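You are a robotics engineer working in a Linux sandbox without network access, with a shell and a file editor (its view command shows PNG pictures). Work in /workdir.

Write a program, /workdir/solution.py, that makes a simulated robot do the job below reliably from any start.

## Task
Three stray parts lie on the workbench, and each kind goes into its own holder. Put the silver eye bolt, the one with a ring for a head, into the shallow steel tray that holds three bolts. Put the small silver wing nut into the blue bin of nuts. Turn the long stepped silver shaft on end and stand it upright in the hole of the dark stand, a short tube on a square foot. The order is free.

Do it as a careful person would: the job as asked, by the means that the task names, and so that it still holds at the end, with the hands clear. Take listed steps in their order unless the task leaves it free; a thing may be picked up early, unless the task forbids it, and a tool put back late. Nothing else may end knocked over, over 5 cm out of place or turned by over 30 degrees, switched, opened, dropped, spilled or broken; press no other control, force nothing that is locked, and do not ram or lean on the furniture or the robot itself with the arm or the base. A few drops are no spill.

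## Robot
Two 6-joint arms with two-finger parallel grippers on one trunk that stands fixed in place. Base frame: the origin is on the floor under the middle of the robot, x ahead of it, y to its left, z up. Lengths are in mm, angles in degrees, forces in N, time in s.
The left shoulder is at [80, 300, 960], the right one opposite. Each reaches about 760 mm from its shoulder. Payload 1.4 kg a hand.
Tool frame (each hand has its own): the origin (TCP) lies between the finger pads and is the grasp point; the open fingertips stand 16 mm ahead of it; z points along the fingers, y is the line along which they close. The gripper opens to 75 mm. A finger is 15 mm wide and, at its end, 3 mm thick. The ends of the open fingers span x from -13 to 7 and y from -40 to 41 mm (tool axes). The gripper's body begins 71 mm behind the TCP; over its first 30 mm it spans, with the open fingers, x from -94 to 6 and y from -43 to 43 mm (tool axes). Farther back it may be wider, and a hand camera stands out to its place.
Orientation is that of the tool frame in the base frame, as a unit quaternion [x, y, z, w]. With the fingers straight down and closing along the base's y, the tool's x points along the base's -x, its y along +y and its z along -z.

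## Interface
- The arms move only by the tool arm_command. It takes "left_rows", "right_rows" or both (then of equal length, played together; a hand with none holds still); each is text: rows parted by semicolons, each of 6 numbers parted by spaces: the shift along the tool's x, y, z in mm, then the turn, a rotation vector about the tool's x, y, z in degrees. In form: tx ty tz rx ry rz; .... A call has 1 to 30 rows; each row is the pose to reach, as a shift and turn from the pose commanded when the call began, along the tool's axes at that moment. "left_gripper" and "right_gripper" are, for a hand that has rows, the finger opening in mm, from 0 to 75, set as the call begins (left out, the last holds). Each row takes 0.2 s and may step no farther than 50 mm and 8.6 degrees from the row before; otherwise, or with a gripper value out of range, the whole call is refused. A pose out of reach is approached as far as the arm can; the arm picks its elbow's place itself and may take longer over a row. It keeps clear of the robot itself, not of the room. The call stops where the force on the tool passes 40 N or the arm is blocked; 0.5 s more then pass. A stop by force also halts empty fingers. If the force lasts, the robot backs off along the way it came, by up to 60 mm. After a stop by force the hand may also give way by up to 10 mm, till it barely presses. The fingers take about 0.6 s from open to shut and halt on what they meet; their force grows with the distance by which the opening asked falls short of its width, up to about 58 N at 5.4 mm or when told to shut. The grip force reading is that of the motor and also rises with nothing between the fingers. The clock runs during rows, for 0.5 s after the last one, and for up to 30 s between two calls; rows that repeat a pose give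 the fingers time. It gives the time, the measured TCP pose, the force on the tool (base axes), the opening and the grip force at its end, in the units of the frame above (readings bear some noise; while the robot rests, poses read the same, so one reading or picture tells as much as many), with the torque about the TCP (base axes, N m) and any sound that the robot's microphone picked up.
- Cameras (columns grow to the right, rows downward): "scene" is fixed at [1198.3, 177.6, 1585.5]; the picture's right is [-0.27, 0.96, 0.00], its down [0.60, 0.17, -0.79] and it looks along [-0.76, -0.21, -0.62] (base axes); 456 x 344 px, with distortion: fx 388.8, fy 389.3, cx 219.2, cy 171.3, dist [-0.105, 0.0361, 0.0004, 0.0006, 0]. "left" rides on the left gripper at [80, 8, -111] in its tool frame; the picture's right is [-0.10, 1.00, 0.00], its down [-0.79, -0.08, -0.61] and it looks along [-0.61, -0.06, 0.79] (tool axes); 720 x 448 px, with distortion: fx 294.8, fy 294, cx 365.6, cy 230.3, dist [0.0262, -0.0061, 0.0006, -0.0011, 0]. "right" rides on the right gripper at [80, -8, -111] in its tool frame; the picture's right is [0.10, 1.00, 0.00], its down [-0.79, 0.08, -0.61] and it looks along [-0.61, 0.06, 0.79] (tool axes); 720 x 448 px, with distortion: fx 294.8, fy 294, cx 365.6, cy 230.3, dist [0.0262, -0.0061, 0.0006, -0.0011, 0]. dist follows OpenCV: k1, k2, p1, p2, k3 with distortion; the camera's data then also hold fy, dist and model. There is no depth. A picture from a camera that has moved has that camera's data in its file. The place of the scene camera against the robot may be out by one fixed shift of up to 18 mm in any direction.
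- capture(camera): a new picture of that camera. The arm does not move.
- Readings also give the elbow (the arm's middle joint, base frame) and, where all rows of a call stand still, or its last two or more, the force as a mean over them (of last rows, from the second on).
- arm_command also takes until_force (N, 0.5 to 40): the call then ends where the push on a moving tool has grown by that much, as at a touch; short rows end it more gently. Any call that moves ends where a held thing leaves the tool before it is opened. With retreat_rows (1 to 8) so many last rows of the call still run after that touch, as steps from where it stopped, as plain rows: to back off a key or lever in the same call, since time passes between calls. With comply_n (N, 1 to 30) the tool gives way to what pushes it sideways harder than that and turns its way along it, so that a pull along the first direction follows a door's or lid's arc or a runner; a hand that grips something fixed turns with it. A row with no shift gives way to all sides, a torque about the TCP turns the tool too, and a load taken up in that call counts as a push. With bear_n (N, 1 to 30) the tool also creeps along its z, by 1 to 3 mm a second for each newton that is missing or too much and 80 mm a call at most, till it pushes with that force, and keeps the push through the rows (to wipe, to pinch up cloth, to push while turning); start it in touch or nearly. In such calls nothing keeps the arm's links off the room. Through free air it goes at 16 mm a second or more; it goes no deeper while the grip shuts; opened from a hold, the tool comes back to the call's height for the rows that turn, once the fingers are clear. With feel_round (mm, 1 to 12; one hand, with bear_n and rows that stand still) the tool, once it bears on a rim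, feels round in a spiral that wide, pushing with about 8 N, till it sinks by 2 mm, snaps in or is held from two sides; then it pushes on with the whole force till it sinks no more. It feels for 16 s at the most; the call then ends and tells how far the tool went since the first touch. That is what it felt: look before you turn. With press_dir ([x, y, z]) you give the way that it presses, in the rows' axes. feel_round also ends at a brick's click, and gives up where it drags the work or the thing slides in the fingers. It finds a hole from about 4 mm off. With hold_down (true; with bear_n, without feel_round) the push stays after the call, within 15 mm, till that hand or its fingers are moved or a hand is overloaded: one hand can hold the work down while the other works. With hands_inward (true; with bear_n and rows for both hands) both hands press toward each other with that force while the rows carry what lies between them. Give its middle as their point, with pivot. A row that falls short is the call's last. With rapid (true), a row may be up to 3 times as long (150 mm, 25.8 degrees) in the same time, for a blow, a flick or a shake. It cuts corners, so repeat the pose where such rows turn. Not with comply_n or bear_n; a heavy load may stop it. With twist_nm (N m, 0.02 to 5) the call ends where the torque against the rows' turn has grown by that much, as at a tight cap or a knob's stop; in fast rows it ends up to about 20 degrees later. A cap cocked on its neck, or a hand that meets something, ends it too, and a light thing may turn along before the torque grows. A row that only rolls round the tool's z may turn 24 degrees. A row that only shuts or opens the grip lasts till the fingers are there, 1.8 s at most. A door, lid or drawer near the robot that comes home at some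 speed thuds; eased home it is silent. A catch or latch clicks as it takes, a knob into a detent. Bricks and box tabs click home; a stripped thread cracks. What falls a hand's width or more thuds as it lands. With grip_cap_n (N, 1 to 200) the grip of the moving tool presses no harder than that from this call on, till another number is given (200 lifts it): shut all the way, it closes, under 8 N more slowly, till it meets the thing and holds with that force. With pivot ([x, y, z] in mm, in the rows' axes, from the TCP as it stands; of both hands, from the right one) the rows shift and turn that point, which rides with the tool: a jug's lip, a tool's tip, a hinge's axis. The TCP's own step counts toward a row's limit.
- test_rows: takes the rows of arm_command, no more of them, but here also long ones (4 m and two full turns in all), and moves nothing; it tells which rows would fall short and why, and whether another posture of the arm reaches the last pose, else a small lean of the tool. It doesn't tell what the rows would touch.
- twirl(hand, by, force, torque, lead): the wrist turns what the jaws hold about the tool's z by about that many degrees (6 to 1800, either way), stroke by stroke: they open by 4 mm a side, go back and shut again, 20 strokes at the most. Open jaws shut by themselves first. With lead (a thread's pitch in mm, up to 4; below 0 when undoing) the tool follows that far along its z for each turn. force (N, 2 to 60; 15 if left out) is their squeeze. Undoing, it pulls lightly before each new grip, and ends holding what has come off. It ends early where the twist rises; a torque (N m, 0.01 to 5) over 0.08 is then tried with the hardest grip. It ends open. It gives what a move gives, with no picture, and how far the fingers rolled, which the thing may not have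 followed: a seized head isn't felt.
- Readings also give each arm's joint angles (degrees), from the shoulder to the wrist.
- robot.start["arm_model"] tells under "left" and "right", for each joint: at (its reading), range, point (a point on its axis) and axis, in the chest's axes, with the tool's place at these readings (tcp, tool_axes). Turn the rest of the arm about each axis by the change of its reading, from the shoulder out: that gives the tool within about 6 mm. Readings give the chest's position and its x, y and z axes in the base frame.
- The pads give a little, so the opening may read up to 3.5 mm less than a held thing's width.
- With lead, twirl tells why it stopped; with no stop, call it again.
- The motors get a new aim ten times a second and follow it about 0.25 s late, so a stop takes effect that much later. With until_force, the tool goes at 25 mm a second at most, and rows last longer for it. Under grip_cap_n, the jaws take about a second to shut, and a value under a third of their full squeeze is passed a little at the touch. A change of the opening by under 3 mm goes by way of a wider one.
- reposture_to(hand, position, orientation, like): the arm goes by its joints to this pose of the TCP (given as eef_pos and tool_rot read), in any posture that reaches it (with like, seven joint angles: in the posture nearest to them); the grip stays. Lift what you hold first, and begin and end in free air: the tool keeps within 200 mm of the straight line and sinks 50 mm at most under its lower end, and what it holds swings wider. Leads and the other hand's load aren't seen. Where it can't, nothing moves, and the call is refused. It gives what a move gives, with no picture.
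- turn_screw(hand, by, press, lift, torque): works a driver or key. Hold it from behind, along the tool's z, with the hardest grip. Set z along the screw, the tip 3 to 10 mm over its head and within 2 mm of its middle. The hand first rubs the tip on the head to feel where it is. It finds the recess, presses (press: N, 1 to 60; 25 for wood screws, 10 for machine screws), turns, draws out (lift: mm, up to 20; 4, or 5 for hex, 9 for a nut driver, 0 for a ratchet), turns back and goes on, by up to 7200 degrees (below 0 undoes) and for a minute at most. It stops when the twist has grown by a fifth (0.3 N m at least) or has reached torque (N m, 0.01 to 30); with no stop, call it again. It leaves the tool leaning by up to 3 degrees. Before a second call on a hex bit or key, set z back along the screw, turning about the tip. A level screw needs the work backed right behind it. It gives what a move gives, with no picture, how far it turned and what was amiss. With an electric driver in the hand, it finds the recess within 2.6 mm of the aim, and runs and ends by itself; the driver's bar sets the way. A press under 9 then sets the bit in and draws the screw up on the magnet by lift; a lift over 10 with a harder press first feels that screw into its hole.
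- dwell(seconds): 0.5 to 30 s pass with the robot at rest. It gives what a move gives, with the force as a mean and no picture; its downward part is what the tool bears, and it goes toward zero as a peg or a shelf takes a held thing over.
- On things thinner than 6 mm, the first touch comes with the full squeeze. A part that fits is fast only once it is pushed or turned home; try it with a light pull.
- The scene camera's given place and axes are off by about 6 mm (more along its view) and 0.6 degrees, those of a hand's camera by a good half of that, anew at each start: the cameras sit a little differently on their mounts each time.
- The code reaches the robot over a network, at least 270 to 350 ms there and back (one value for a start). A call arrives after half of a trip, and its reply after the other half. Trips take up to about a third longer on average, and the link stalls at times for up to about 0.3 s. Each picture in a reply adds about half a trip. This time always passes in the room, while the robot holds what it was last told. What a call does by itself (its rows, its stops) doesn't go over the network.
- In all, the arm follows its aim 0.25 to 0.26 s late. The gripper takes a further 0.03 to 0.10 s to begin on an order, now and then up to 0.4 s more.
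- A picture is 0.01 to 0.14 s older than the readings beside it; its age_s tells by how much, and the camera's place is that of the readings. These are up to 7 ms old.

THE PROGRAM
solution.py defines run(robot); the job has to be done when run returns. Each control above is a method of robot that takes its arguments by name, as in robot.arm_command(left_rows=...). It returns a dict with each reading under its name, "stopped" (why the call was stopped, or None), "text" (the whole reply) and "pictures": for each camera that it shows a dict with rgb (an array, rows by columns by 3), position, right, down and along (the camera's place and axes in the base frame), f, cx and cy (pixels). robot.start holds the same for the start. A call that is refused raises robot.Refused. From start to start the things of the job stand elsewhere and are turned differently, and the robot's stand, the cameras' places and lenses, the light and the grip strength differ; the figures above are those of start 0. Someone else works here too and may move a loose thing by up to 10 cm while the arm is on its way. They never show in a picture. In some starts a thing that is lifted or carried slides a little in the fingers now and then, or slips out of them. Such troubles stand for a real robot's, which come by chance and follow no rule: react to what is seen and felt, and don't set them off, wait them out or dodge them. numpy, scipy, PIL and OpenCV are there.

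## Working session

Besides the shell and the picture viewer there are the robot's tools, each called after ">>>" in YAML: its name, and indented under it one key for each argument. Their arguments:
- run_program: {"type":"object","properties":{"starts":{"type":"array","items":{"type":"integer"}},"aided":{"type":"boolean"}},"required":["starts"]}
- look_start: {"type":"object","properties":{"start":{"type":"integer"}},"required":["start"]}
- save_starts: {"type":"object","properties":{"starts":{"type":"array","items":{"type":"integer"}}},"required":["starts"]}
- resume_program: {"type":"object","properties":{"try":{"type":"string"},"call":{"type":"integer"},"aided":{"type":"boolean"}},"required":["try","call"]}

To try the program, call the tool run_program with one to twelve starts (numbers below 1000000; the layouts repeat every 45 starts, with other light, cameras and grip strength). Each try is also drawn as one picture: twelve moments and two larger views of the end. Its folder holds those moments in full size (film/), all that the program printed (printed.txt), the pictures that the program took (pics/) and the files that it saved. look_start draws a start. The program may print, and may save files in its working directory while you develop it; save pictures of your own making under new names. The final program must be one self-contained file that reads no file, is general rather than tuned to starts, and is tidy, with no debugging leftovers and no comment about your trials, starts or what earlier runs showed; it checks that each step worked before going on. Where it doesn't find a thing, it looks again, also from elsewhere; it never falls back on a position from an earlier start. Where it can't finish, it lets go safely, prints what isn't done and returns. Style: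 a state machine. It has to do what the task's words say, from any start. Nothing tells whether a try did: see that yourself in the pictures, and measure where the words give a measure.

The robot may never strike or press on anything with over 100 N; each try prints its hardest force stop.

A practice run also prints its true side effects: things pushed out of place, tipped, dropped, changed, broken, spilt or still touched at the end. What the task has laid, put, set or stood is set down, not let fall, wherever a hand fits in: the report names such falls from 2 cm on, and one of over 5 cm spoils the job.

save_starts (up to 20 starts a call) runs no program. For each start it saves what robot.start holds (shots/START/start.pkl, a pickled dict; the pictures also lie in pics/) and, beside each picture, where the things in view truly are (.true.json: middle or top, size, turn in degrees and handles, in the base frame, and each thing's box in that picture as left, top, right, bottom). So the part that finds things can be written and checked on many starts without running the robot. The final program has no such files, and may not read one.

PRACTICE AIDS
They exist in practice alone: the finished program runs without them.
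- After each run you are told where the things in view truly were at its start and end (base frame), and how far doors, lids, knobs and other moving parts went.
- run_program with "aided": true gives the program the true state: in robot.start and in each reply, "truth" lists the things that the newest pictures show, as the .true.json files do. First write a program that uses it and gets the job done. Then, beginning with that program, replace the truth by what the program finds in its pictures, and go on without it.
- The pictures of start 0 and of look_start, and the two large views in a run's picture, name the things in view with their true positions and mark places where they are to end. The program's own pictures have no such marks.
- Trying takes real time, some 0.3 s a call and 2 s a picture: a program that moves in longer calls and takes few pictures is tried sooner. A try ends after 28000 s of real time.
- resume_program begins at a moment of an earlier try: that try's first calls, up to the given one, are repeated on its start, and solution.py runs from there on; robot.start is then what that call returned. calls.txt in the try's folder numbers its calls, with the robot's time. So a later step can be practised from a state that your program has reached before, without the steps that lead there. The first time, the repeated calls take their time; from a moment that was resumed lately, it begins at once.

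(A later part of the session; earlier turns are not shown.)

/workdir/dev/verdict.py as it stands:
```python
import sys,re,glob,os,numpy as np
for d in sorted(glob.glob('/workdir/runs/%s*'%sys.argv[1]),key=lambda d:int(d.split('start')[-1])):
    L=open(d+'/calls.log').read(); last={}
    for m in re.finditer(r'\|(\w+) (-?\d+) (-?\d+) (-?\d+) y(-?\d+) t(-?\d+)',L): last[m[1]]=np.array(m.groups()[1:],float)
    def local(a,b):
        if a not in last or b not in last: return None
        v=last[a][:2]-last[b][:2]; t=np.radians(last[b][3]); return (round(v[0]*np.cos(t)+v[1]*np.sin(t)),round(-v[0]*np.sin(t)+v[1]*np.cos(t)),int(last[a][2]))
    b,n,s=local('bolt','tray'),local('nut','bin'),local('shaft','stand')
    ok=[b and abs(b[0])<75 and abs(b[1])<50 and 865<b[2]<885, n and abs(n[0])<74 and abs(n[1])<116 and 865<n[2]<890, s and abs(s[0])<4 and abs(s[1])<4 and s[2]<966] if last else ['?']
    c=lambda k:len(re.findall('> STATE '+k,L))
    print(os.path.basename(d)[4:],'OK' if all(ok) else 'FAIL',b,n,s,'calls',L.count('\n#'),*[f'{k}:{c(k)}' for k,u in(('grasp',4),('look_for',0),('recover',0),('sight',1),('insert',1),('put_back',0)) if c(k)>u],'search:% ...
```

>>> run_program:
  starts: [107,152,73,64,55,56,57,59]
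  aided: true

```text
start 107: the program ran to its end; ended at 459 s after 204 calls; force stops 0; side effects: none; picture: runs/027_start107/film.png
truly, at the start (base frame, mm): eye bolt middle [557.0, 63.0, 864.0], turned 44.0 degrees; bolt tray middle [620.0, 250.0, 874.0], turned 0.0 degrees; wing nut middle [526.0, -29.0, 870.0], turned -30.0 degrees; parts bin middle [696.0, -117.0, 922.0], turned 178.0 degrees; layshaft middle [529.0, 230.0, 876.0], turned -94.0 degrees; shaft stand middle [778.0, 63.0, 884.0], turned -92.0 degrees; flange bolt middle [601.0, 223.0, 872.0], turned 0.0 degrees; flange bolt middle [611.0, 250.0, 872.0], turned 0.0 degrees; flange bolt middle [621.0, 277.0, 872.0], turned 0.0 degrees; nut middle [657.0, -125.0, 868.0], turned 2.0 degrees; nut middle [660.0, -82.0, 868.0], turned -67.0 degrees; nut middle [691.0, -121.0, 868.0], turned -21.0 degrees; nut middle [692.0, -93.0, 868.0], turned -90.0 degrees; idler gear middle [790.0, 230.0, 874.0], turned -90.0 degrees; right workbench drawer middle [737.0, -99.0, 735.0], slid to 0.0 (shut 0.0, open 565.0)
truly, at the end (base frame, mm): eye bolt middle [666.0, 252.0, 868.0], turned 64.0 degrees; bolt tray middle [621.0, 250.0, 874.0], turned 0.0 degrees; parts bin middle [668.0, -130.0, 922.0], turned 158.0 degrees; layshaft middle [777.0, 63.0, 963.0], turned -18.0 degrees; shaft stand middle [778.0, 63.0, 884.0], turned -92.0 degrees; flange bolt middle [611.0, 255.0, 871.0], turned -4.0 degrees; flange bolt middle [601.0, 228.0, 871.0], turned -4.0 degrees; flange bolt middle [621.0, 277.0, 872.0], turned 0.0 degrees; nut middle [629.0, -124.0, 868.0], turned -18.0 degrees; nut middle [662.0, -131.0, 868.0], turned -41.0 degrees; nut middle [694.0, -184.0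, 868.0], turned 5.0 degrees; nut middle [646.0, -85.0, 868.0], turned -87.0 degrees; nut middle [672.0, -106.0, 868.0], turned -110.0 degrees
truly, parts that move: right workbench drawer slides from 0 (shut) to 565 (open) mm: 0 at the start, 0 to 0 on the way, 0 at the end; ball bearing inner race turns from 0 (shut) to 360 (open) degrees: -0 at the start, -0 to -0 on the way, -0 at the end
All three parts are in their holders.

start 152: the program ran to its end; ended at 812 s after 422 calls; force stops 0; side effects: none; picture: runs/027_start152/film.png
truly, at the start (base frame, mm): eye bolt middle [557.0, 63.0, 864.0], turned 44.0 degrees; bolt tray middle [620.0, 250.0, 874.0], turned 0.0 degrees; wing nut middle [526.0, -29.0, 870.0], turned -30.0 degrees; parts bin middle [696.0, -117.0, 922.0], turned 178.0 degrees; layshaft middle [529.0, 230.0, 876.0], turned -94.0 degrees; shaft stand middle [778.0, 63.0, 884.0], turned -92.0 degrees; flange bolt middle [601.0, 223.0, 872.0], turned 0.0 degrees; flange bolt middle [611.0, 250.0, 872.0], turned 0.0 degrees; flange bolt middle [621.0, 277.0, 872.0], turned 0.0 degrees; nut middle [657.0, -125.0, 868.0], turned 2.0 degrees; nut middle [660.0, -82.0, 868.0], turned -67.0 degrees; nut middle [691.0, -121.0, 868.0], turned -21.0 degrees; nut middle [662.0, -56.0, 868.0], turned -136.0 degrees; nut middle [692.0, -93.0, 868.0], turned -90.0 degrees; nut middle [694.0, -46.0, 868.0], turned -159.0 degrees; idler gear middle [790.0, 230.0, 874.0], turned -90.0 degrees
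truly, at the end (base frame, mm): eye bolt middle [665.0, 254.0, 868.0], turned 64.0 degrees; bolt tray middle [620.0, 250.0, 874.0], turned 0.0 degrees; parts bin middle [666.0, -124.0, 922.0], turned 177.0 degrees; layshaft middle [773.0, 64.0, 963.0], turned -23.0 degrees; shaft stand middle [773.0, 63.0, 884.0], turned -92.0 degrees; flange bolt middle [601.0, 223.0, 872.0], turned 0.0 degrees; flange bolt middle [611.0, 250.0, 872.0], turned 0.0 degrees; flange bolt middle [621.0, 277.0, 872.0], turned 0.0 degrees; nut middle [665.0, -53.0, 868.0], turned -160.0 degrees; idler gear middle [790.0, 230.0, 874.0], turned -90.0 degrees; nut middle [630.0, -89.0, 868.0], turned -68.0 degrees; nut middle [662.0, -100.0, 868.0], turned -91.0 degrees; nut middle [661.0, -128.0, 868.0], turned -22.0 degrees; nut middle [627.0, -132.0, 868.0], turned 1.0 degrees; synchro ring middle [785.0, 330.0, 864.0], turned -90.0 degrees; ball bearing inner race middle [890.0, -10.0, 868.0], turned to -0.0 degrees (shut 0.0, open 360.0)
truly, parts that move: right workbench drawer slides from 0 (shut) to 565 (open) mm: 0 at the start, 0 to 0 on the way, 0 at the end; ball bearing inner race turns from 0 (shut) to 360 (open) degrees: -0 at the start, -0 to -0 on the way, -0 at the end

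start 73: the program ran to its end; ended at 468 s after 200 calls; force stops 0; side effects: none; picture: runs/027_start73/film.png
truly, at the start (base frame, mm): eye bolt middle [520.0, 110.0, 864.0], turned 0.0 degrees; bolt tray middle [620.0, 250.0, 874.0], turned 0.0 degrees; wing nut middle [604.0, 33.0, 870.0], turned -146.0 degrees; parts bin middle [659.0, -187.0, 922.0], turned 78.0 degrees; layshaft middle [529.0, 230.0, 876.0], turned -94.0 degrees; shaft stand middle [802.0, 140.0, 884.0], turned 78.0 degrees; flange bolt middle [601.0, 223.0, 872.0], turned 0.0 degrees; flange bolt middle [611.0, 250.0, 872.0], turned 0.0 degrees; flange bolt middle [621.0, 277.0, 872.0], turned 0.0 degrees; idler gear middle [790.0, 230.0, 874.0], turned -90.0 degrees; right workbench drawer middle [737.0, -99.0, 735.0], slid to 0.0 (shut 0.0, open 565.0); round pump cover middle [798.0, 440.0, 867.0], turned -90.0 degrees
truly, at the end (base frame, mm): eye bolt middle [664.0, 251.0, 868.0], turned 65.0 degrees; bolt tray middle [621.0, 250.0, 874.0], turned 0.0 degrees; parts bin middle [659.0, -187.0, 922.0], turned 78.0 degrees; layshaft middle [802.0, 139.0, 963.0], turned 0.0 degrees; shaft stand middle [802.0, 140.0, 884.0], turned 78.0 degrees; flange bolt middle [611.0, 255.0, 871.0], turned -4.0 degrees; flange bolt middle [601.0, 229.0, 871.0], turned -4.0 degrees; flange bolt middle [621.0, 277.0, 872.0], turned 0.0 degrees
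truly, parts that move: right workbench drawer slides from 0 (shut) to 565 (open) mm: 0 at the start, 0 to 0 on the way, 0 at the end; ball bearing inner race turns from 0 (shut) to 360 (open) degrees: -0 at the start, -0 to -0 on the way, -0 at the end; dowel pin slides from 0 (shut) to 10 (open) mm: 0 at the start, 0 to 0 on the way, 0 at the end
All three parts are in their holders.

start 64: the program ran to its end; ended at 592 s after 247 calls; force stops 0; side effects: none; picture: runs/027_start64/film.png
truly, at the start (base frame, mm): eye bolt middle [594.0, 120.0, 864.0], turned -73.0 degrees; bolt tray middle [620.0, 250.0, 874.0], turned 0.0 degrees; wing nut middle [662.0, 37.0, 870.0], turned 19.0 degrees; parts bin middle [621.0, -214.0, 922.0], turned 116.0 degrees; layshaft middle [529.0, 230.0, 876.0], turned -94.0 degrees; shaft stand middle [760.0, -27.0, 884.0], turned 167.0 degrees; flange bolt middle [601.0, 223.0, 872.0], turned 0.0 degrees; flange bolt middle [611.0, 250.0, 872.0], turned 0.0 degrees; flange bolt middle [621.0, 277.0, 872.0], turned 0.0 degrees; nut middle [630.0, -257.0, 868.0], turned -106.0 degrees; synchro ring middle [785.0, 330.0, 864.0], turned -90.0 degrees; idler gear middle [790.0, 230.0, 874.0], turned -90.0 degrees; right workbench drawer middle [737.0, -99.0, 735.0], slid to 0.0 (shut 0.0, open 565.0); round pump cover middle [798.0, 440.0, 867.0], turned -90.0 degrees
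truly, at the end (base frame, mm): eye bolt middle [669.0, 247.0, 868.0], turned 64.0 degrees; bolt tray middle [621.0, 250.0, 874.0], turned 0.0 degrees; wing nut middle [710.0, -196.0, 874.0], turned 4.0 degrees; parts bin middle [621.0, -214.0, 922.0], turned 116.0 degrees; layshaft middle [761.0, -27.0, 963.0], turned -26.0 degrees; shaft stand middle [760.0, -27.0, 884.0], turned 167.0 degrees; flange bolt middle [611.0, 245.0, 871.0], turned 4.0 degrees; flange bolt middle [621.0, 272.0, 871.0], turned 5.0 degrees; flange bolt middle [601.0, 218.0, 871.0], turned 4.0 degrees; nut middle [692.0, -224.0, 868.0], turned 116.0 degrees; nut middle [683.0, -178.0, 868.0], turned 139.0 degrees
truly, parts that move: right workbench drawer slides from 0 (shut) to 565 (open) mm: 0 at the start, 0 to 0 on the way, 0 at the end; ball bearing inner race turns from 0 (shut) to 360 (open) degrees: -0 at the start, -0 to -0 on the way, -0 at the end; dowel pin slides from 0 (shut) to 10 (open) mm: 0 at the start, 0 to 0 on the way, 0 at the end; vice jaw slides from 0 (shut) to 80 (open) mm: -0 at the start, -0 to -0 on the way, -0 at the end
All three parts are in their holders.

start 55: the program ran to its end; ended at 470 s after 182 calls; force stops 0; side effects: none; picture: runs/027_start55/film.png
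truly, at the start (base frame, mm): eye bolt middle [520.0, 60.0, 864.0], turned 0.0 degrees; bolt tray middle [620.0, 200.0, 874.0], turned 0.0 degrees; wing nut middle [572.0, -2.0, 870.0], turned -3.0 degrees; parts bin middle [627.0, -162.0, 922.0], turned 91.0 degrees; layshaft middle [529.0, 180.0, 876.0], turned -94.0 degrees; shaft stand middle [703.0, 65.0, 884.0], turned 97.0 degrees; nut middle [586.0, -206.0, 868.0], turned -62.0 degrees; flange bolt middle [621.0, 227.0, 872.0], turned 0.0 degrees; flange bolt middle [611.0, 200.0, 872.0], turned 0.0 degrees; flange bolt middle [601.0, 173.0, 872.0], turned 0.0 degrees; nut middle [617.0, -205.0, 868.0], turned -131.0 degrees; nut middle [662.0, -203.0, 868.0], turned 160.0 degrees; nut middle [687.0, -201.0, 868.0], turned 91.0 degrees; right workbench drawer middle [737.0, -149.0, 735.0], slid to 0.0 (shut 0.0, open 565.0); idler gear middle [790.0, 180.0, 874.0], turned -90.0 degrees; round pump cover middle [798.0, 390.0, 867.0], turned -90.0 degrees
truly, at the end (base frame, mm): eye bolt middle [661.0, 197.0, 868.0], turned 62.0 degrees; bolt tray middle [621.0, 200.0, 874.0], turned 0.0 degrees; parts bin middle [627.0, -162.0, 922.0], turned 91.0 degrees; layshaft middle [703.0, 65.0, 963.0], turned -21.0 degrees; shaft stand middle [703.0, 65.0, 884.0], turned 97.0 degrees; nut middle [586.0, -206.0, 868.0], turned -62.0 degrees; flange bolt middle [621.0, 227.0, 872.0], turned 0.0 degrees; flange bolt middle [611.0, 200.0, 872.0], turned 0.0 degrees; flange bolt middle [601.0, 173.0, 872.0], turned 0.0 degrees; nut middle [617.0, -205.0, 868.0], turned -131.0 degrees; nut middle [662.0, -203.0, 868.0], turned 160.0 degrees; nut middle [687.0, -201.0, 868.0], turned 91.0 degrees; nut middle [698.0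, -156.0, 868.0], turned 114.0 degrees
truly, parts that move: right workbench drawer slides from 0 (shut) to 565 (open) mm: 0 at the start, 0 to 0 on the way, 0 at the end; dowel pin slides from 0 (shut) to 10 (open) mm: 0 at the start, 0 to 0 on the way, 0 at the end; ball bearing inner race turns from 0 (shut) to 360 (open) degrees: -0 at the start, -0 to -0 on the way, -0 at the end
All three parts are in their holders.

start 56: the program ran to its end; ended at 734 s after 320 calls; force stops 0; side effects: none; picture: runs/027_start56/film.png
truly, at the start (base frame, mm): eye bolt middle [520.0, 60.0, 864.0], turned 0.0 degrees; bolt tray middle [620.0, 200.0, 874.0], turned 0.0 degrees; wing nut middle [588.0, 131.0, 870.0], turned -179.0 degrees; parts bin middle [581.0, -230.0, 922.0], turned 123.0 degrees; layshaft middle [529.0, 180.0, 876.0], turned -94.0 degrees; shaft stand middle [790.0, 76.0, 884.0], turned 165.0 degrees; flange bolt middle [621.0, 227.0, 872.0], turned 0.0 degrees; flange bolt middle [611.0, 200.0, 872.0], turned 0.0 degrees; flange bolt middle [601.0, 173.0, 872.0], turned 0.0 degrees; nut middle [552.0, -203.0, 868.0], turned -53.0 degrees; nut middle [575.0, -228.0, 868.0], turned -76.0 degrees; nut middle [598.0, -213.0, 868.0], turned -145.0 degrees; nut middle [589.0, -180.0, 868.0], turned -122.0 degrees; nut middle [611.0, -167.0, 868.0], turned 169.0 degrees; nut middle [652.0, -232.0, 868.0], turned 123.0 degrees; synchro ring middle [785.0, 280.0, 864.0], turned -90.0 degrees
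truly, at the end (base frame, mm): eye bolt middle [662.0, 197.0, 868.0], turned 64.0 degrees; bolt tray middle [620.0, 200.0, 874.0], turned 0.0 degrees; wing nut middle [505.0, -268.0, 874.0], turned -148.0 degrees; parts bin middle [581.0, -230.0, 922.0], turned 123.0 degrees; layshaft middle [789.0, 75.0, 963.0], turned -16.0 degrees; shaft stand middle [788.0, 76.0, 884.0], turned 165.0 degrees; nut middle [552.0, -203.0, 868.0], turned -53.0 degrees; nut middle [575.0, -228.0, 868.0], turned -76.0 degrees; nut middle [598.0, -213.0, 868.0], turned -145.0 degrees; flange bolt middle [621.0, 227.0, 872.0], turned 0.0 degrees; nut middle [589.0, -180.0, 868.0], turned -122.0 degrees; flange bolt middle [611.0, 200.0, 872.0], turned 0.0 degrees; flange bolt middle [601.0, 173.0, 872.0], turned 0.0 degrees; nut middle [632.0, -246.0, 868.0], turned -168.0 degrees; nut middle [611.0, -167.0, 868.0], turned 169.0 degrees; nut middle [652.0, -232.0, 868.0], turned 123.0 degrees
truly, parts that move: ball bearing inner race turns from 0 (shut) to 360 (open) degrees: -0 at the start, -0 to -0 on the way, -0 at the end; right workbench drawer slides from 0 (shut) to 565 (open) mm: 0 at the start, 0 to 0 on the way, 0 at the end
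All three parts are in their holders.

start 57: the program ran to its end; ended at 412 s after 170 calls; force stops 0; side effects: none; picture: runs/027_start57/film.png
truly, at the start (base frame, mm): eye bolt middle [519.0, 87.0, 864.0], turned 178.0 degrees; bolt tray middle [620.0, 250.0, 874.0], turned 0.0 degrees; wing nut middle [508.0, 46.0, 870.0], turned 12.0 degrees; parts bin middle [600.0, -124.0, 922.0], turned -99.0 degrees; layshaft middle [529.0, 230.0, 876.0], turned -94.0 degrees; shaft stand middle [744.0, 100.0, 884.0], turned 26.0 degrees; nut middle [536.0, -150.0, 868.0], turned -53.0 degrees; flange bolt middle [601.0, 223.0, 872.0], turned 0.0 degrees; flange bolt middle [611.0, 250.0, 872.0], turned 0.0 degrees; nut middle [561.0, -155.0, 868.0], turned 16.0 degrees; flange bolt middle [621.0, 277.0, 872.0], turned 0.0 degrees; nut middle [529.0, -117.0, 868.0], turned -76.0 degrees; nut middle [576.0, -125.0, 868.0], turned -7.0 degrees; nut middle [603.0, -129.0, 868.0], turned 62.0 degrees; nut middle [548.0, -75.0, 868.0], turned -99.0 degrees; nut middle [573.0, -78.0, 868.0], turned -30.0 degrees
truly, at the end (base frame, mm): eye bolt middle [656.0, 252.0, 868.0], turned -117.0 degrees; bolt tray middle [620.0, 250.0, 874.0], turned 0.0 degrees; parts bin middle [600.0, -124.0, 922.0], turned -99.0 degrees; layshaft middle [743.0, 100.0, 963.0], turned -16.0 degrees; shaft stand middle [744.0, 100.0, 884.0], turned 26.0 degrees; flange bolt middle [611.0, 250.0, 872.0], turned 0.0 degrees; flange bolt middle [601.0, 223.0, 872.0], turned 0.0 degrees; flange bolt middle [621.0, 277.0, 872.0], turned 0.0 degrees; nut middle [536.0, -150.0, 868.0], turned -53.0 degrees; nut middle [561.0, -155.0, 868.0], turned 16.0 degrees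; nut middle [529.0, -117.0, 868.0], turned -76.0 degrees; nut middle [576.0, -125.0, 868.0], turned -7.0 degrees; nut middle [603.0, -129.0, 868.0], turned 62.0 degrees; nut middle [548.0, -75.0, 868.0], turned -99.0 degrees; nut middle [573.0, -78.0, 868.0], turned -30.0 degrees
truly, parts that move: ball bearing inner race turns from 0 (shut) to 360 (open) degrees: -0 at the start, -0 to -0 on the way, -0 at the end
All three parts are in their holders.

start 59: the program ran to its end; ended at 544 s after 250 calls; force stops 0; side effects: none; picture: runs/027_start59/film.png
truly, at the start (base frame, mm): eye bolt middle [558.0, 41.0, 864.0], turned 169.0 degrees; bolt tray middle [620.0, 200.0, 874.0], turned 0.0 degrees; wing nut middle [590.0, -19.0, 870.0], turned -98.0 degrees; parts bin middle [649.0, -219.0, 922.0], turned -37.0 degrees; layshaft middle [529.0, 180.0, 876.0], turned -94.0 degrees; shaft stand middle [769.0, 29.0, 884.0], turned -58.0 degrees; nut middle [610.0, -278.0, 868.0], turned -14.0 degrees; flange bolt middle [621.0, 227.0, 872.0], turned 0.0 degrees; flange bolt middle [611.0, 200.0, 872.0], turned 0.0 degrees; flange bolt middle [601.0, 173.0, 872.0], turned 0.0 degrees; nut middle [642.0, -288.0, 868.0], turned 9.0 degrees; nut middle [638.0, -241.0, 868.0], turned 55.0 degrees; nut middle [658.0, -268.0, 868.0], turned 78.0 degrees; nut middle [655.0, -219.0, 868.0], turned 124.0 degrees; nut middle [685.0, -235.0, 868.0], turned 147.0 degrees; synchro ring middle [785.0, 280.0, 864.0], turned -90.0 degrees
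truly, at the end (base frame, mm): eye bolt middle [659.0, 197.0, 868.0], turned -120.0 degrees; bolt tray middle [621.0, 200.0, 874.0], turned 0.0 degrees; parts bin middle [649.0, -219.0, 922.0], turned -37.0 degrees; layshaft middle [769.0, 29.0, 963.0], turned -21.0 degrees; shaft stand middle [769.0, 29.0, 884.0], turned -58.0 degrees; nut middle [610.0, -278.0, 868.0], turned -14.0 degrees; flange bolt middle [622.0, 222.0, 871.0], turned 4.0 degrees; flange bolt middle [612.0, 195.0, 871.0], turned 4.0 degrees; flange bolt middle [602.0, 168.0, 871.0], turned 4.0 degrees; nut middle [642.0, -288.0, 868.0], turned 9.0 degrees; nut middle [638.0, -241.0, 868.0], turned 55.0 degrees; nut middle [658.0, -268.0, 868.0], turned 78.0 degrees; nut middle [655.0, -219.0, 868.0], turned 124.0 degrees; nut middle [685.0, -235.0, 868.0], turned 147.0 degrees
truly, parts that move: right workbench drawer slides from 0 (shut) to 565 (open) mm: 0 at the start, 0 to 0 on the way, 0 at the end; dowel pin slides from 0 (shut) to 10 (open) mm: 0 at the start, 0 to 0 on the way, 0 at the end; ball bearing inner race turns from 0 (shut) to 360 (open) degrees: -0 at the start, -0 to -0 on the way, -0 at the end
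All three parts are in their holders.
```

```bash
cd /workdir; python dev/verdict.py 027; for s in 107 152; do echo == $s; dev/st 027_start$s | grep -Ev 'unmoved|route|found|held|peek|confirm' | sed -n '/direct.*/,$p' | sed -n '/plan shaft/,$p' | cut -c1-120 | tail -64; done
```

```text
start55 OK (40, -3, 868) (-1, 62, 874) (0, 0, 963) calls 182 search:2 drops ['8', '9']  
start56 OK (42, -3, 868) (10, 84, 874) (-1, 1, 963) calls 320 grasp:6 insert:3 search:0 drops ['7', '2']  
start57 OK (36, 2, 868) (5, 79, 874) (-1, 0, 963) calls 170 search:0 drops ['9', '3']  
start59 OK (38, -3, 868) (20, 66, 874) (0, 0, 963) calls 250 insert:2 search:0 drops ['11', '1']  
start64 OK (48, -3, 868) (-23, -88, 874) (-1, 0, 963) calls 247 grasp:5 search:1 drops ['6', '5']  
start73 OK (43, 1, 868) (9, 61, 874) (-1, 0, 963) calls 200 search:0 drops ['9', '9']  
start107 OK (45, 2, 868) (-24, -51, 871) (0, -1, 963) calls 204 grasp:5 search:0 drops ['6', '22']  
start152 OK (45, 4, 868) (-19, -39, 875) (-1, 0, 963) calls 422 grasp:6 look_for:1 insert:4 search:1 drops ['7', '12'] CAP 
== 107
> STATE plan shaft
> direct left None inf
> shift left 14.64 left [71.3 0. 28.7 4.4 0. -11.6 -75.9 1.9] 3.23
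> width 25.20
> STATE drag shaft
> STATE let_lie shaft
> lies <514.1 153.6 876 y-88 m0.31 v3>
> STATE plan shaft
> direct left [-7.4 180. -0.7 -5. 6. 166.9 1.2 11.3] 19.08
> shift left 14.91 left [69.8 180.3 -18.4 -0.7 0. 3.3 -3.4 0.6] 1.11
> shallow [-0.1 -0.5 0.9 0. -0.2 0.1]
> width 32.10
> STATE raise_shaft shaft
> stand [167.2 6.7 11.3] 16.26
> STATE sight shaft
> hanging 0.29 [-3.5 -0.2 -8.3 0.6 0.9 0.1]
> stand [167.7 8.1 12.8] 20.99
> over [0.3 0.2 -0.2 -0.1 -0.3 0.1] 0.25 [-0.6 -1.6 -0.3 0.5 -0.2 0.1]
> foot [-0.8 -0.9 47.7]
> STATE insert shaft
> enter [-1.2 -0.7 30.7]
> down [0.2 -0.8 25.6]
> STATE stand shaft
> STATE check_stand shaft
> standing 0.27 [-1.3 0.1 0.3 -0. 0.1 -0. ]
> STATE finish None
== 152
> STATE plan shaft
> direct left None inf
> shift left 13.55 left [74.4 0.4 26.8 5.1 0. -11.7 -75.1 1.2] 3.24
> width 25.60
> STATE drag shaft
> STATE let_lie shaft
> lies <515.9 155.2 876 y-88 m0.32 v3>
> STATE plan shaft
> direct left [0.2 180.5 -3.6 -1. 7.4 163.2 1.9 10.9] 15.90
> shift left 12.73 left [69.7 180.5 -17. -0.8 0. 1.9 -3.2 -0.3] 0.98
> shallow [0.7 -0.3 0.2 -0.1 -0.2 0.1]
> width 32.40
> STATE raise_shaft shaft
> stand [163.5 1.8 10.9] 15.14
> STATE sight shaft
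> hanging 0.27 [-2.3 1.2 -5. 0.3 1.2 -0. ]
> stand [163.5 10.5 12.4] 20.02
> over [-0.1 0.4 2.8 0.1 0.1 0.1] 0.21 [0.6 -3.2 -1.1 0.4 -0.1 0.1]
> foot [0.9 -3.1 44.1]
> over [0.3 -0.4 2. -0.2 -0.7 -0. ] 0.30 [-0.2 0.1 1.6 0.5 -0.1 0.1]
> foot [-1. 1.7 47.3]
> over [0.1 -0.4 -1.4 -0.2 -0.7 -0.1] 0.29 [-0.1 0.1 -0.2 0.2 -0.4 0.1]
> foot [-0.3 1.1 48.7]
> STATE insert shaft
> enter [-0.1 0.6 51.5]
> tremble [0.6 3.4 42.5]
> over [0.1 0.6 -2.9 0.4 1. 0.1] 0.23 [1.2 4.1 -1.9 0.1 0.5 -0. ]
> foot [1.6 3. 49.5]
> over [-0. 0.1 2.2 0.2 0.2 -0.1] 0.24 [-0.9 -1.2 1.8 0. -0.3 0. ]
> foot [-0. -1.5 47.7]
> over [-0.2 -0.3 4.1 -0.2 -0.4 -0.1] 0.23 [-0.6 -2.7 0.2 0.1 -0. 0. ]
> foot [-0.9 -2. 43.8]
> over [-0.2 -0.7 4.2 -0.4 -0.8 0.1] 0.29 [-0.4 -0.5 -0. -0.3 -0.2 -0.1]
> foot [-1. 0.2 43.2]
> STATE insert shaft
> enter [-2.4 1. 43. ]
> tremble [-1.7 2.6 43.4]
> over [-0.1 0.6 -0.3 0.4 0.9 0.2] 0.26 [1.3 3.6 -2.3 -0.3 0.4 -0.1]
> foot [1.9 1.8 46.5]
> over [-0.3 -0.4 6.3 -0.3 -0.8 -0. ] 0.21 [-1.2 -3.3 1.9 0.4 -0.4 0.1]
> foot [-1.2 -1.7 43.1]
> over [0.1 -0.3 -0.6 -0.2 -0.6 0.2] 0.27 [0.7 0.1 -0.6 -0.2 0.3 -0.1]
> foot [-0.8 0.5 47.6]
> STATE insert shaft
> enter [0.2 0.3 53.9]
> tremble [-0.8 2.9 41.9]
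> over [0.3 0.3 -0.4 0. 0.7 -0.2] 0.27 [0.7 2.8 -1.1 -0.3 0.2 -0.1]
> foot [1.2 2. 47.6]
> over [-0.2 0.1 6.5 -0.3 -0.7 -0.1] 0.20 [-1. -1.6 2. 0.3 -0.4 0.1]
> foot [-1.1 -0.8 43.2]
> over [-0.2 -0.1 2.9 -0.2 -0.7 -0.1] 0.28 [0. -2.1 2.1 0.4 0.2 0.1]
> foot [-1. -1. 46.8]
> over [0.7 0.3 -7.1 0.5 1.1 0.2] 0.24 [1.7 3.6 -4.8 -0. 0.3 -0. ]
> foot [1.9 2.4 50.9]
> STATE insert shaft
> enter [-0. 1.4 30. ]
> down [1.1 0.7 32.9]
> down [2.1 1.1 28.3]
> STATE stand shaft
> STATE check_stand shaft
> standing 0.28 [0.4 0.8 -0.7 0.3 -0.4 -0. ]
> CAP
```

```bash
cd /workdir && cat src/30_views.py; sed -n 1,131p src/40_things.py; sed -n '/^    found = ranked((fit/,$p' src/40_things.py; awk 'length>125{print FILENAME": "FNR": "length}' src/*.py | wc -l
```

```text
# ---------------------------------------------------------------- pictures and calibration

def camera_frame(picture):
    axes = np.array([picture["right"], picture["down"], picture["along"]]).T
    return Frame(picture["position"], spin(spin_of(axes)))


def bench_grid(area, step, height=0.0):
    x, y = np.meshgrid(np.arange(area[0], area[1], step), np.arange(area[2], area[3], step), indexing="ij")
    return np.stack([x, y, np.full(x.shape, BENCH + height)], -1).astype(np.float32)


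def meet_bench(camera, rays):
    rays = rays @ np.swapaxes(camera.axes, -1, -2)
    origin = camera.origin[..., None, :]
    return origin + rays * (BENCH - origin[..., 2:]) / rays[..., 2:]


class View:
    """A picture, the pose of its camera, what in it the robot covers and what looks like the bench's wood."""

    def __init__(self, picture, camera, arm=None, q=None, robot_balls=()):
        self.camera, self.arm, self.q = camera, arm, q
        self.focal = np.array([picture["f"], picture["fy"]], np.float32)
        self.middle = np.array([picture["cx"], picture["cy"]], np.float32)
        self.lens = [float(value) for value in picture["dist"]]
        self.rgb = np.asarray(picture["rgb"], np.uint8)
        self.size = np.array(self.rgb.shape[1::-1])
        self.tied = False
        self.depth = self.robot_depth(robot_balls)
        self.wood = self.find_wood()

    def pixel(self, rays):
        depth = np.maximum(rays[..., 2], 1e-3)
        x, y = rays[..., 0] / depth, rays[..., 1] / depth
        square = np.minimum(x * x + y * y, 3.0)
        k1, k2, p1, p2, k3 = self.lens
        gain = 1 + square * (k1 + square * (k2 + square * k3))
        bent = np.stack([x * gain + 2 * p1 * x * y + p2 * (square + 2 * x * x),
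                         y * gain + p1 * (square + 2 * y * y) + 2 * p2 * x * y], -1)
        return np.clip(bent * self.focal + self.middle, -3000, 3000)

    def rays_to(self, points):
        return (points - self.camera.origin.astype(points.dtype)) @ self.camera.axes.astype(points.dtype)

    def project(self, points):
        return self.pixel(self.rays_to(points))

    def robot_depth(self, robot_balls):
        """How far the robot is at each pixel, in steps of 5 mm; 255 where it is not in the picture."""
        depth = np.full(self.rgb.shape[:2], 255, np.uint8)
        balls = [(ray, radius) for middles, radii in robot_balls for ray, radius in zip(self.rays_to(middles), radii)]
        for ray, radius in sorted(balls, key=lambda ball: -ball[0][2]):
            if ray[2] > max(radius + 10, 0.5 * length(ray)):
                middle = tuple(int(value) for value in self.pixel(ray))
                cv2.circle(depth, middle, int(radius * self.focal[0] / ray[2]) + 2, min(int(ray[2] / 5), 254), -1)
        return cv2.morphologyEx(depth, cv2.MORPH_OPEN, np.ones((9, 9), np.uint8))

    def shows(self, points):
        """Whether points lie in the picture and not behind the robot."""
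        rays = self.rays_to(points)
        pixels = self.pixel(rays).astype(int)
        inside = np.clip(pixels, 2, self.size - 3)
        depth = self.depth[inside[..., 1], inside[..., 0]]
        return (rays[..., 2] > 0) & (pixels == inside).all(-1) & ((depth == 255) | (rays[..., 2] / 5 < depth))

    def sample(self, image, points):
        """Values of an image at a two-dimensional array of points; zero outside the picture."""
        return cv2.remap(image, self.project(points).astype(np.float32), None, cv2.INTER_LINEAR)

    def find_wood(self):
        colour = np.log(blur(self.rgb.astype(np.float32), 1.0) + 8)
        red, green, blue = cv2.split(colour)
        hue = np.dstack([red - green, green - blue, colour.mean(-1)])
        probe = self.sample(hue, bench_grid(AREA, 8)).reshape(-1, 3)
        probe = probe[(probe[:, 0] + probe[:, 1] > 0.12) & (probe[:, 0] < 0.35) & (probe[:, 2] > 4.5)]
        if len(probe) < 20:
            return np.zeros_like(self.depth)
        usual = np.median(probe, 0)
        warmth = hue[..., :2] @ usual[:2] / (usual[:2] @ usual[:2])
        tint = hue[..., :2] @ np.array([usual[1], -usual[0]]) / length(usual[:2])
        wood = (warmth > 0.5) & (warmth < 1.8) & (abs(tint) < 0.06) & (hue[..., 2] > usual[2] - 0.9)
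        wood = cv2.morphologyEx(wood.astype(np.uint8), cv2.MORPH_CLOSE, np.ones((3, 3), np.uint8))
        wood = cv2.morphologyEx(wood, cv2.MORPH_OPEN, np.ones((7, 7), np.uint8))
        return cv2.erode(wood, np.ones((5, 5), np.uint8), borderValue=0)

    def grain(self, step, sigma):
        """The wood's grain as seen from straight above, and where it is seen."""
        points = bench_grid(AREA, step)
        *colours, wood = cv2.split(self.sample(np.dstack([self.rgb, self.wood]).astype(np.float32), points))
        grey = np.log(sum(colours) / 3 + 8)
        seen = ((wood > 0.99) & (self.camera.origin[2] - BENCH > 0.25 * length(self.rays_to(points))))
        seen = seen.astype(np.float32)
        fine, coarse = (blur(grey * seen, s / step) / (blur(seen, s / step) + 1e-4) for s in (sigma, 4 * sigma))
        return np.tanh((fine - coarse) / 0.04) * seen, seen


def match_patches(first, second, step, half, reach):
    """Bench points of the first grain picture and where they show in the second."""
    (grain, seen), (other, other_seen) = first, second
    half, reach = int(half / step), int(reach / step)
    other = cv2.copyMakeBorder(other, reach, reach, reach, reach, cv2.BORDER_CONSTANT, value=0) + 1e-4
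    box = (2 * half + 1, 2 * half + 1)
    usable = (cv2.blur(seen, box) > 0.65) & (cv2.blur(other_seen, box) > 0.4)
    places = [(i, j) for i in range(half, grain.shape[0] - half, int(18 / step))
              for j in range(half, grain.shape[1] - half, int(18 / step)) if usable[i, j]]
    found = []
    for i, j in places[::len(places) // 160 + 1]:
        window = other[i - half:i + half + 2 * reach + 1, j - half:j + half + 2 * reach + 1]
        score = cv2.matchTemplate(window, grain[i - half:i + half + 1, j - half:j + half + 1], cv2.TM_CCORR_NORMED)
        u, v = np.unravel_index(score.argmax(), score.shape)
        if score[u, v] > 0.4 and 0 < u < 2 * reach and 0 < v < 2 * reach:
            du, dv = ((c - a) / (4 * b - 2 * a - 2 * c + 1e-9) for a, b, c in (score[u - 1:u + 2, v], score[u, v - 1:v + 2]))
            found.append((i, j, i + u + du - reach, j + v + dv - reach))
    found = np.array(found, float).reshape(-1, 2, 2) * step + (AREA[0], AREA[2])
    return found[:, 0].copy(), found[:, 1].copy()


def tie(view, other, reach):
    """Rays of two views that meet the same bench points, or None if the grain does not match."""
    view = copy.copy(view)
    guess = view.camera
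    for step, sigma, half, reach, tolerance in ((2, 2.0, 30, reach, 5.0), (1, 1.5, 20, 10, 2.0), (1, 1.2, 16, 4, 1.2)):
        here, there = match_patches(view.grain(step, sigma), other.grain(step, sigma), step, half, reach)
        if len(here) < 10:
            return None
        if step > 1:
            agree = cv2.estimateAffine2D(here, there, ransacReprojThreshold=tolerance)[1]
        else:
            agree = cv2.findHomography(here, there, cv2.RANSAC, tolerance)[1]
        if agree is None or agree.sum() < 10:
            return None
        here, there = (np.c_[points, np.full(len(points), BENCH)][agree.ravel() > 0] for points in (here, there))
        rays = view.rays_to(here)

        def misfit(change):
            return np.r_[(meet_bench(guess.nudged(change), rays) - there).ravel() * 2 / tolerance,
                         change / (15, 15, 15, 5, 5, 5)]

        view.camera = guess.nudged(least_squares(misfit, np.zeros(6), loss="soft_l1", max_nfev=15).x)
    return (rays, other.rays_to(there)) if len(rays) >= 15 and agree.mean() > 0.5 else None


FINGERTIPS = np.array([[3.7, -39.6, 16.0], [3.7, 39.6, 16.0]])


def find_fingertips(views):
    """Pixels of the two open fingertips: the tops of what stays dark in all of a hand's pictures."""
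    brightest = np.max([blur(view.rgb.max(-1).astype(np.float32), 0.6) for view in views], 0)
    expected = views[0].pixel(views[0].arm.camera.inverse().place(FINGERTIPS))
    tips = []
    for u, v in expected.astype(int):
        window = cv2.resize(brightest[v - 25:v + 45, u - 35:u + 35], None, fx=4, fy=4)
        dark = (window < 1.3 * np.percentile(window, 12) + 22).astype(np.uint8)
        count, labels = cv2.connectedComponents(cv2.morphologyEx(dark, cv2.MORPH_OPEN, np.ones((7, 7), np.uint8)))
        if not labels[-1].any():
            return None
        rows, columns = np.nonzero(labels == 1 + np.bincount(labels[-1])[1:].argmax())
        depth = (rows - rows.min()) / 4
        if not (20 < np.sum(depth < 6) / 16 < 55 and 170 < np.sum(depth < 20) / 16 < 330):
            return None
        tips.append(((columns[depth < 1.5].mean() - 1.5) / 4 + u - 35, (rows.min() - 1.5) / 4 + v - 25))
    apart = np.diff(tips - expected, axis=0)[0]
    return np.array(tips) if abs(apart[0]) < 10 and abs(apart[1]) < 3.5 else None


class Calibration:
    """Adjusts all camera poses and the arms' errors together, so that the grain agrees."""

    def __init__(self, arms, scene):
        self.arms = list(arms)
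        self.scene, self.scene_given = scene, scene.camera
        self.views = [scene]
        self.ties = []

    def add(self, view, fingers_open):
        """Ties a hand's picture to the scene camera's and to those that overlap it most."""
        seen = view.grain(4, 4)[1]
        earlier = sorted(self.views[1:], key=lambda other: -np.sum(seen * other.seen))
        view.seen, view.fingers_open = seen, fingers_open
        settled = sum(other.arm is view.arm for other in earlier) > 1
        for other in earlier[:2] + ([] if settled else [self.scene]):
            rays = tie(view, other, 24 if settled else 70)
            if rays is not None:
                self.ties.append((len(self.views), self.views.index(other), *rays))
                view.tied = True
        if view.tied:
            self.views.append(view)
            own = [other for other in self.views if other.arm is view.arm and other.fingers_open]
            tips = find_fingertips(own) if own and fingers_open else None
            if tips is not None:
                view.arm.fingertips = tips
            self.adjust()

    def adjust(self):
        count = len(self.views)
        size = len(Arm.USUAL)
        for _ in range(4):
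            normal = np.zeros((6 * count + 2 * size,) * 2)
            pull = np.zeros(len(normal))
            for misfit, index, robust in self.terms():
                now = misfit(np.zeros(len(index)))
                slope = np.array([misfit(step) - now for step in np.eye(len(index)) * 1e-3]) * 1e3
                weighted = slope / np.sqrt(1 + (now * robust) ** 2)
                normal[np.ix_(index, index)] += weighted @ slope.T
                pull[index] -= weighted @ now
            change = np.linalg.solve(normal, pull)
            for view, step in zip(self.views, change[:6 * count].reshape(-1, 6)):
                view.camera = view.camera.nudged(step)
            for arm, step in zip(self.arms, change[6 * count:].reshape(2, -1)):
                arm.errors = arm.errors + step
            if abs(change).max() < 0.3:
                break

    def terms(self):
        """Each misfit as a function of a change, the change's place among all, and its robustness."""
        def pose(i):
            return np.arange(6 * i, 6 * i + 6)

        def errors(arm):
            return 6 * len(self.views) + len(Arm.USUAL) * self.arms.index(arm) + np.arange(len(Arm.USUAL))

        for i, j, rays, other_rays in self.ties:
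            def grain(change):
                first, second = self.views[i].camera.nudged(change[:6]), self.views[j].camera.nudged(change[6:])
                here, there = meet_bench(first, rays), meet_bench(second, other_rays)
                far = np.hypot(length(here - first.origin), length(there - second.origin))
                return ((here - there)[:, :2] / (0.002 * far[:, None])).ravel()
            yield grain, np.r_[pose(i), pose(j)], 2.0

        for i, view in enumerate(self.views[1:], 1):
            def carried(change):
                now = view.arm.errors + change[6:]
                camera = view.arm.true_tool(view.q, now) @ view.arm.seat(now)
                return camera.change_to(view.camera.nudged(change[:6])) / (0.9, 0.9, 0.7, 0.12, 0.12, 0.12)
            yield carried, np.r_[pose(i), errors(view.arm)], 0.5

        def fixed(change):
            return self.scene_given.change_to(self.scene.camera.nudged(change)) / (12, 12, 12, 0.6, 0.6, 0.6)
        yield fixed, pose(0), 0.0

        for arm in self.arms:
            def usual(change):
                misfit = (arm.errors + change - Arm.USUAL) / Arm.SPREAD
                if arm.fingertips is None:
                    return misfit
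                view = next(view for view in self.views if view.arm is arm)
                tips = view.pixel(arm.seat(arm.errors + change).inverse().place(FINGERTIPS))
                return np.r_[misfit, (tips - arm.fingertips).ravel() / 0.6]
            yield usual, errors(arm), 0.0
# ---------------------------------------------------------------- finding things

SEARCHED = (430, 920, -500, 420)
BLURS = (3.5, 1.6, 0.7)


@dataclass(eq=False)
class Thing:
    shape: Shape
    pose: Frame
    match: float = 0.0
    views: tuple = ()

    @property
    def centre(self):
        return self.pose.place(np.array([self.shape.centre], float))[..., 0, :]

    @property
    def balls(self):
        return self.pose.place(self.shape.balls[:, :3]), self.shape.balls[:, 3]

    def at(self, frame):
        """The thing, whose pose is given in a frame, in the base frame."""
        return Thing(self.shape, frame @ self.pose)

    def distance(self, points):
        return self.shape.distance((points - self.pose.origin[..., None, :]) @ self.pose.axes)

    def beside(self, points):
        """Signed distance of points from the thing as seen from above."""
        return self.distance(points * (1, 1, 0) + (0, 0, BENCH + self.shape.levels[0][1]))

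    def hides(self, points, eye):
        return self.shape.hides(*((place - self.pose.origin) @ self.pose.axes for place in (points, eye)))


@lru_cache(maxsize=10)
def materials(view):
    """For each pixel: how unlike the bench it is, and how like each colour of the things."""
    colour = np.log(blur(view.rgb.astype(np.float32), 0.7) + 8)
    tone = np.dstack([colour.mean(-1), colour[..., 0] - colour[..., 2], np.ones(view.wood.shape, np.float32)])
    known = cv2.resize(tone * view.wood[..., None], None, fx=0.25, fy=0.25, interpolation=cv2.INTER_AREA)
    bench = cv2.resize(blur(known, 7) + 1e-3 * known.mean((0, 1)) + 1e-9, tuple(view.size))
    darker, cooler = (bench[..., i] / bench[..., 2] - tone[..., i] for i in (0, 1))
    glare = cv2.morphologyEx((view.rgb.min(-1) > 215).astype(np.uint8), cv2.MORPH_OPEN, np.ones((7, 7), np.uint8))
    strange = np.clip(np.hypot(darker / 0.4, cooler / 0.2) * 1.5 - 0.5, 0, 1) * (1 - glare)
    strange = cv2.morphologyEx(strange, cv2.MORPH_CLOSE, np.ones((3, 3), np.uint8))
    blue = np.clip((-tone[..., 1] - 0.25) / 0.2, 0, 1)
    grey = (1 - blue) * np.clip((0.2 + cooler) / 0.15, 0, 1)
    images = {"strange": strange, "blue": blue, "steel": grey * np.clip((1.9 - darker) / 0.5, 0, 1),
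              "dark": grey * np.clip((darker - 0.5) / 0.3, 0, 1)}
    return {name: (1 + 254 * image).astype(np.uint8) * (view.depth == 255) for name, image in images.items()}


@lru_cache(maxsize=10)
def edge_fields(view):
    """The picture's edges as unit vectors of twice their normal's angle, for each of BLURS."""
    colour = np.log(blur(view.rgb.astype(np.float32), 0.7) + 12)
    tone = np.dstack([colour.mean(-1), colour[..., 0] - colour[..., 2]])
    across, down = cv2.Sobel(tone, -1, 1, 0, scale=1 / 8), cv2.Sobel(tone, -1, 0, 1, scale=1 / 8)
    field = np.dstack([(across ** 2 - down ** 2).sum(-1), (2 * across * down).sum(-1)])
    field /= cv2.dilate(length(field), np.ones((3, 3), np.uint8))[..., None] + 0.04 ** 2
    return [(np.tanh(blur(field, sigma) * max(1, 0.7 * sigma)) * 127).astype(np.int8) for sigma in BLURS]


def doubled_normal(step):
    """What an edge field shows on a line that runs along a step in the picture."""
    angle = 2 * np.arctan2(step[..., 0], -step[..., 1])
    return np.stack([np.cos(angle), np.sin(angle)], -1)


def contour(thing, view, others=()):
    """The points of a thing's outline that a view sees, in the thing's frame; their normals; the share seen."""
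    eye = (view.camera.origin - thing.pose.origin) @ thing.pose.axes
    places, along, radius = np.split(thing.shape.outline, [3, 6], 1)
    normal = np.cross(along, places - eye)
    points = places + normal / length(normal)[:, None] * radius
    facing = ~thing.shape.hides(points, eye)
    points, along = points[facing], along[facing]
    placed = thing.pose.place(points)
    shown = view.shows(placed)
    for other in others:
        shown &= ~other.hides(placed, view.camera.origin)
    step = view.project(thing.pose.place(points + along)[shown]) - view.project(placed[shown])
    return points[shown], doubled_normal(step) * length(step)[:, None], shown.mean()


def slide(pose, change):
    """A pose moved in the plane of the bench by x, y and yaw."""
    return Frame(pose.origin + change * (1, 1, 0), turn(2, change[..., 2]) @ pose.axes)


def fit(thing, views, others=(), stages=(0, 1, 2), move=slide, spread=None):
    """Moves a thing till its outline lies on the edges in the views; its match tells how well it does."""
    views = tuple(view for view in views if contour(thing, view, others)[2] > 0.3)
    spread = np.array([6, 6, 480 / max(thing.shape.reach, 30)] if spread is None else spread)
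    count = len(spread)
    for stage in stages:
        probes = move(thing.pose, np.vstack([np.zeros(count), np.eye(count)]))
        terms = []
        for view in views:
            points, normals = contour(thing, view, others)[:2]
            pixels = view.project(probes.place(points)).astype(np.float32).reshape(count + 1, -1)
            if len(points) > 5:
                field = edge_fields(view)[stage].astype(np.float32)
                terms.append((field, pixels[0], pixels[1:] - pixels[0], normals.ravel().astype(np.float32) / 127))
        if not terms:
            return Thing(thing.shape, thing.pose)
        sizes = np.array([length(term[3].reshape(-1, 2)).sum() * 127 for term in terms])

        def responses(changes):
            return np.array([
                cv2.remap(field, (start + changes.astype(np.float32) @ slope).reshape(len(changes), -1, 2), None,
                          cv2.INTER_LINEAR).reshape(len(changes), -1) @ normals for field, start, slope, normals in terms])

        def cost(changes):
            return 0.002 * ((changes / spread) ** 2).sum(-1) - responses(changes).sum(0) / sizes.sum()

        tries = np.stack(table(*[np.linspace(-1, 1, 5 if count == 3 else 3)] * count), -1) * spread / 2.5 ** stage
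        change = evolve(cost, tries, spread / 2.5 ** stage / 2, count, 4, 15)[0]
        match = np.sort(responses(change[None])[:, 0] / sizes)[-thing.shape.witnesses:].mean()
        thing = Thing(thing.shape, move(thing.pose, change), float(match), views)
    return thing


def leant(pose, change):
    """The shaft's pose, shifted along its own axes and leant about its foot, around its y and z."""
    turned = spin(np.concatenate([0 * change[..., :1], change[..., 3:]], -1))
    return pose @ SHAFT_FOOT @ Frame(change[..., :3], turned) @ SHAFT_FOOT.inverse()


    found = ranked((fit(thing, views, (), (0, 1)), score)
                   for shape in shapes for thing, score in candidates(shape, views, others, area))
    found = ranked((fit(thing, views, others, (1, 2)), score) for thing, score in found[:4])
    log("found", *[value for pair in found[:2] for value in pair])
    return next((thing for thing, score in found if thing.match - thing.shape.least_match > 0.3 * max(0.7 - score, 0)), None)


def scan(shape, box, views, count):
    """The best matches for a shape on the floor of the tray or bin, found by trying it all over."""
    x, y = table(*[np.arange(11 - half, half - 9, 3) for half in box.shape.floor[:2]])
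    yaws = np.arange(0, shape.period, np.clip(450 / shape.reach, 10, 20))
    poses = box.pose @ Frame(np.c_[x, y, x * 0 + box.shape.floor[2]], turn(2, yaws)[:, None])
    middles = Thing(shape, poses[0]).centre
    views = [view for view in views if view.arm is not None]
    score, weight = np.zeros(poses.origin.shape[:2]), 0.3
    for view in views:
        seen = view.shows(middles) & ~box.hides(middles, view.camera.origin)
        if seen.any():
            field = edge_fields(view)[1].astype(np.float32) / 127
            seen = seen * 250 / length(view.camera.origin - box.pose.origin)
            weight += seen
            typical = np.flatnonzero(seen)[length(middles[seen > 0] - middles[seen > 0].mean(0)).argmin()]
            for sheet, row in zip(score, poses):
                points, normals = contour(Thing(shape, row[typical]), view)[:2]
                if len(points) > 5:
                    sheet += (view.sample(field, row.place(points)) * normals).sum((1, 2)) / length(normals).sum() * seen

    def within_walls(pose, play):
        places, radii = Thing(shape, box.pose.inverse() @ pose).balls
        return (abs(places[..., :2]) + radii[:, None] < box.shape.floor[:2] + play).all((-1, -2))

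    score *= within_walls(poses, 1.5) / weight
    found = []
    while len(found) < count and score.max() > 0.05:
        best = np.unravel_index(score.argmax(), score.shape)
        found.append(fit(Thing(shape, poses[best]), views, [box], (1, 2)))
        score[:, Thing(shape, poses[best]).distance(middles) < 9] = 0
    return sorted((thing for thing in found if within_walls(thing.pose, 2.5)), key=lambda thing: -thing.match)


def contents(box, views):
    shape, most = CONTENTS[box.shape]
    return [thing for thing in scan(shape, box, views, most + 3)[:most] if thing.match > shape.least_match]


def near_edge(views):
    """The x of the bench's near edge: the line along y on which the views agree most in showing an edge."""
    points = bench_grid((440, 620, -380, 400), 2)
    response, count = 0.0, 0
    for view in views:
        step = view.project(points + (0, 1, 0)) - view.project(points)
        field = view.sample(edge_fields(view)[1].astype(np.float32), points)
        shown = view.shows(points)
        response += ((field * doubled_normal(step)).sum(-1) * shown).sum(1)
        count += shown.sum(1)
    return points[np.argmax(response / np.maximum(count, 300)), 0, 0]


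class Bench:
    """How far each place is from the bench's edge and from things of no known shape."""

    STEP = 4

    def __init__(self, views, things):
        self.edge = near_edge(views)
        points = bench_grid(SEARCHED, self.STEP)
        strange = np.array([view.sample(materials(view)["strange"], points) for view in views])
        for image, view in zip(strange, views):
            for thing in things:
                image[thing.hides(points, view.camera.origin)] = 0
        free = ((strange > 0) & (strange < 128)).sum(0) >= np.maximum(0.4 * (strange > 0).sum(0), 1)
        for thing in things:
            free |= thing.beside(points) < 14
        free = cv2.morphologyEx(free.astype(np.uint8), cv2.MORPH_CLOSE, np.ones((5, 5), np.uint8))
        free = cv2.copyMakeBorder(free * (points[..., 0] > self.edge), 1, 1, 1, 1, cv2.BORDER_CONSTANT, value=0)
        inner, outer = (cv2.distanceTransform(mask, cv2.DIST_L2, 5) for mask in (free, 1 - free))
        self.room = (inner - outer) * self.STEP

    def margin(self, points):
        cells = ((points[..., 1::-1] - SEARCHED[2::-2]) / self.STEP + 1).astype(np.float32)
        return cv2.remap(self.room, cells, None, cv2.INTER_LINEAR, borderMode=cv2.BORDER_REPLICATE)
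16
```

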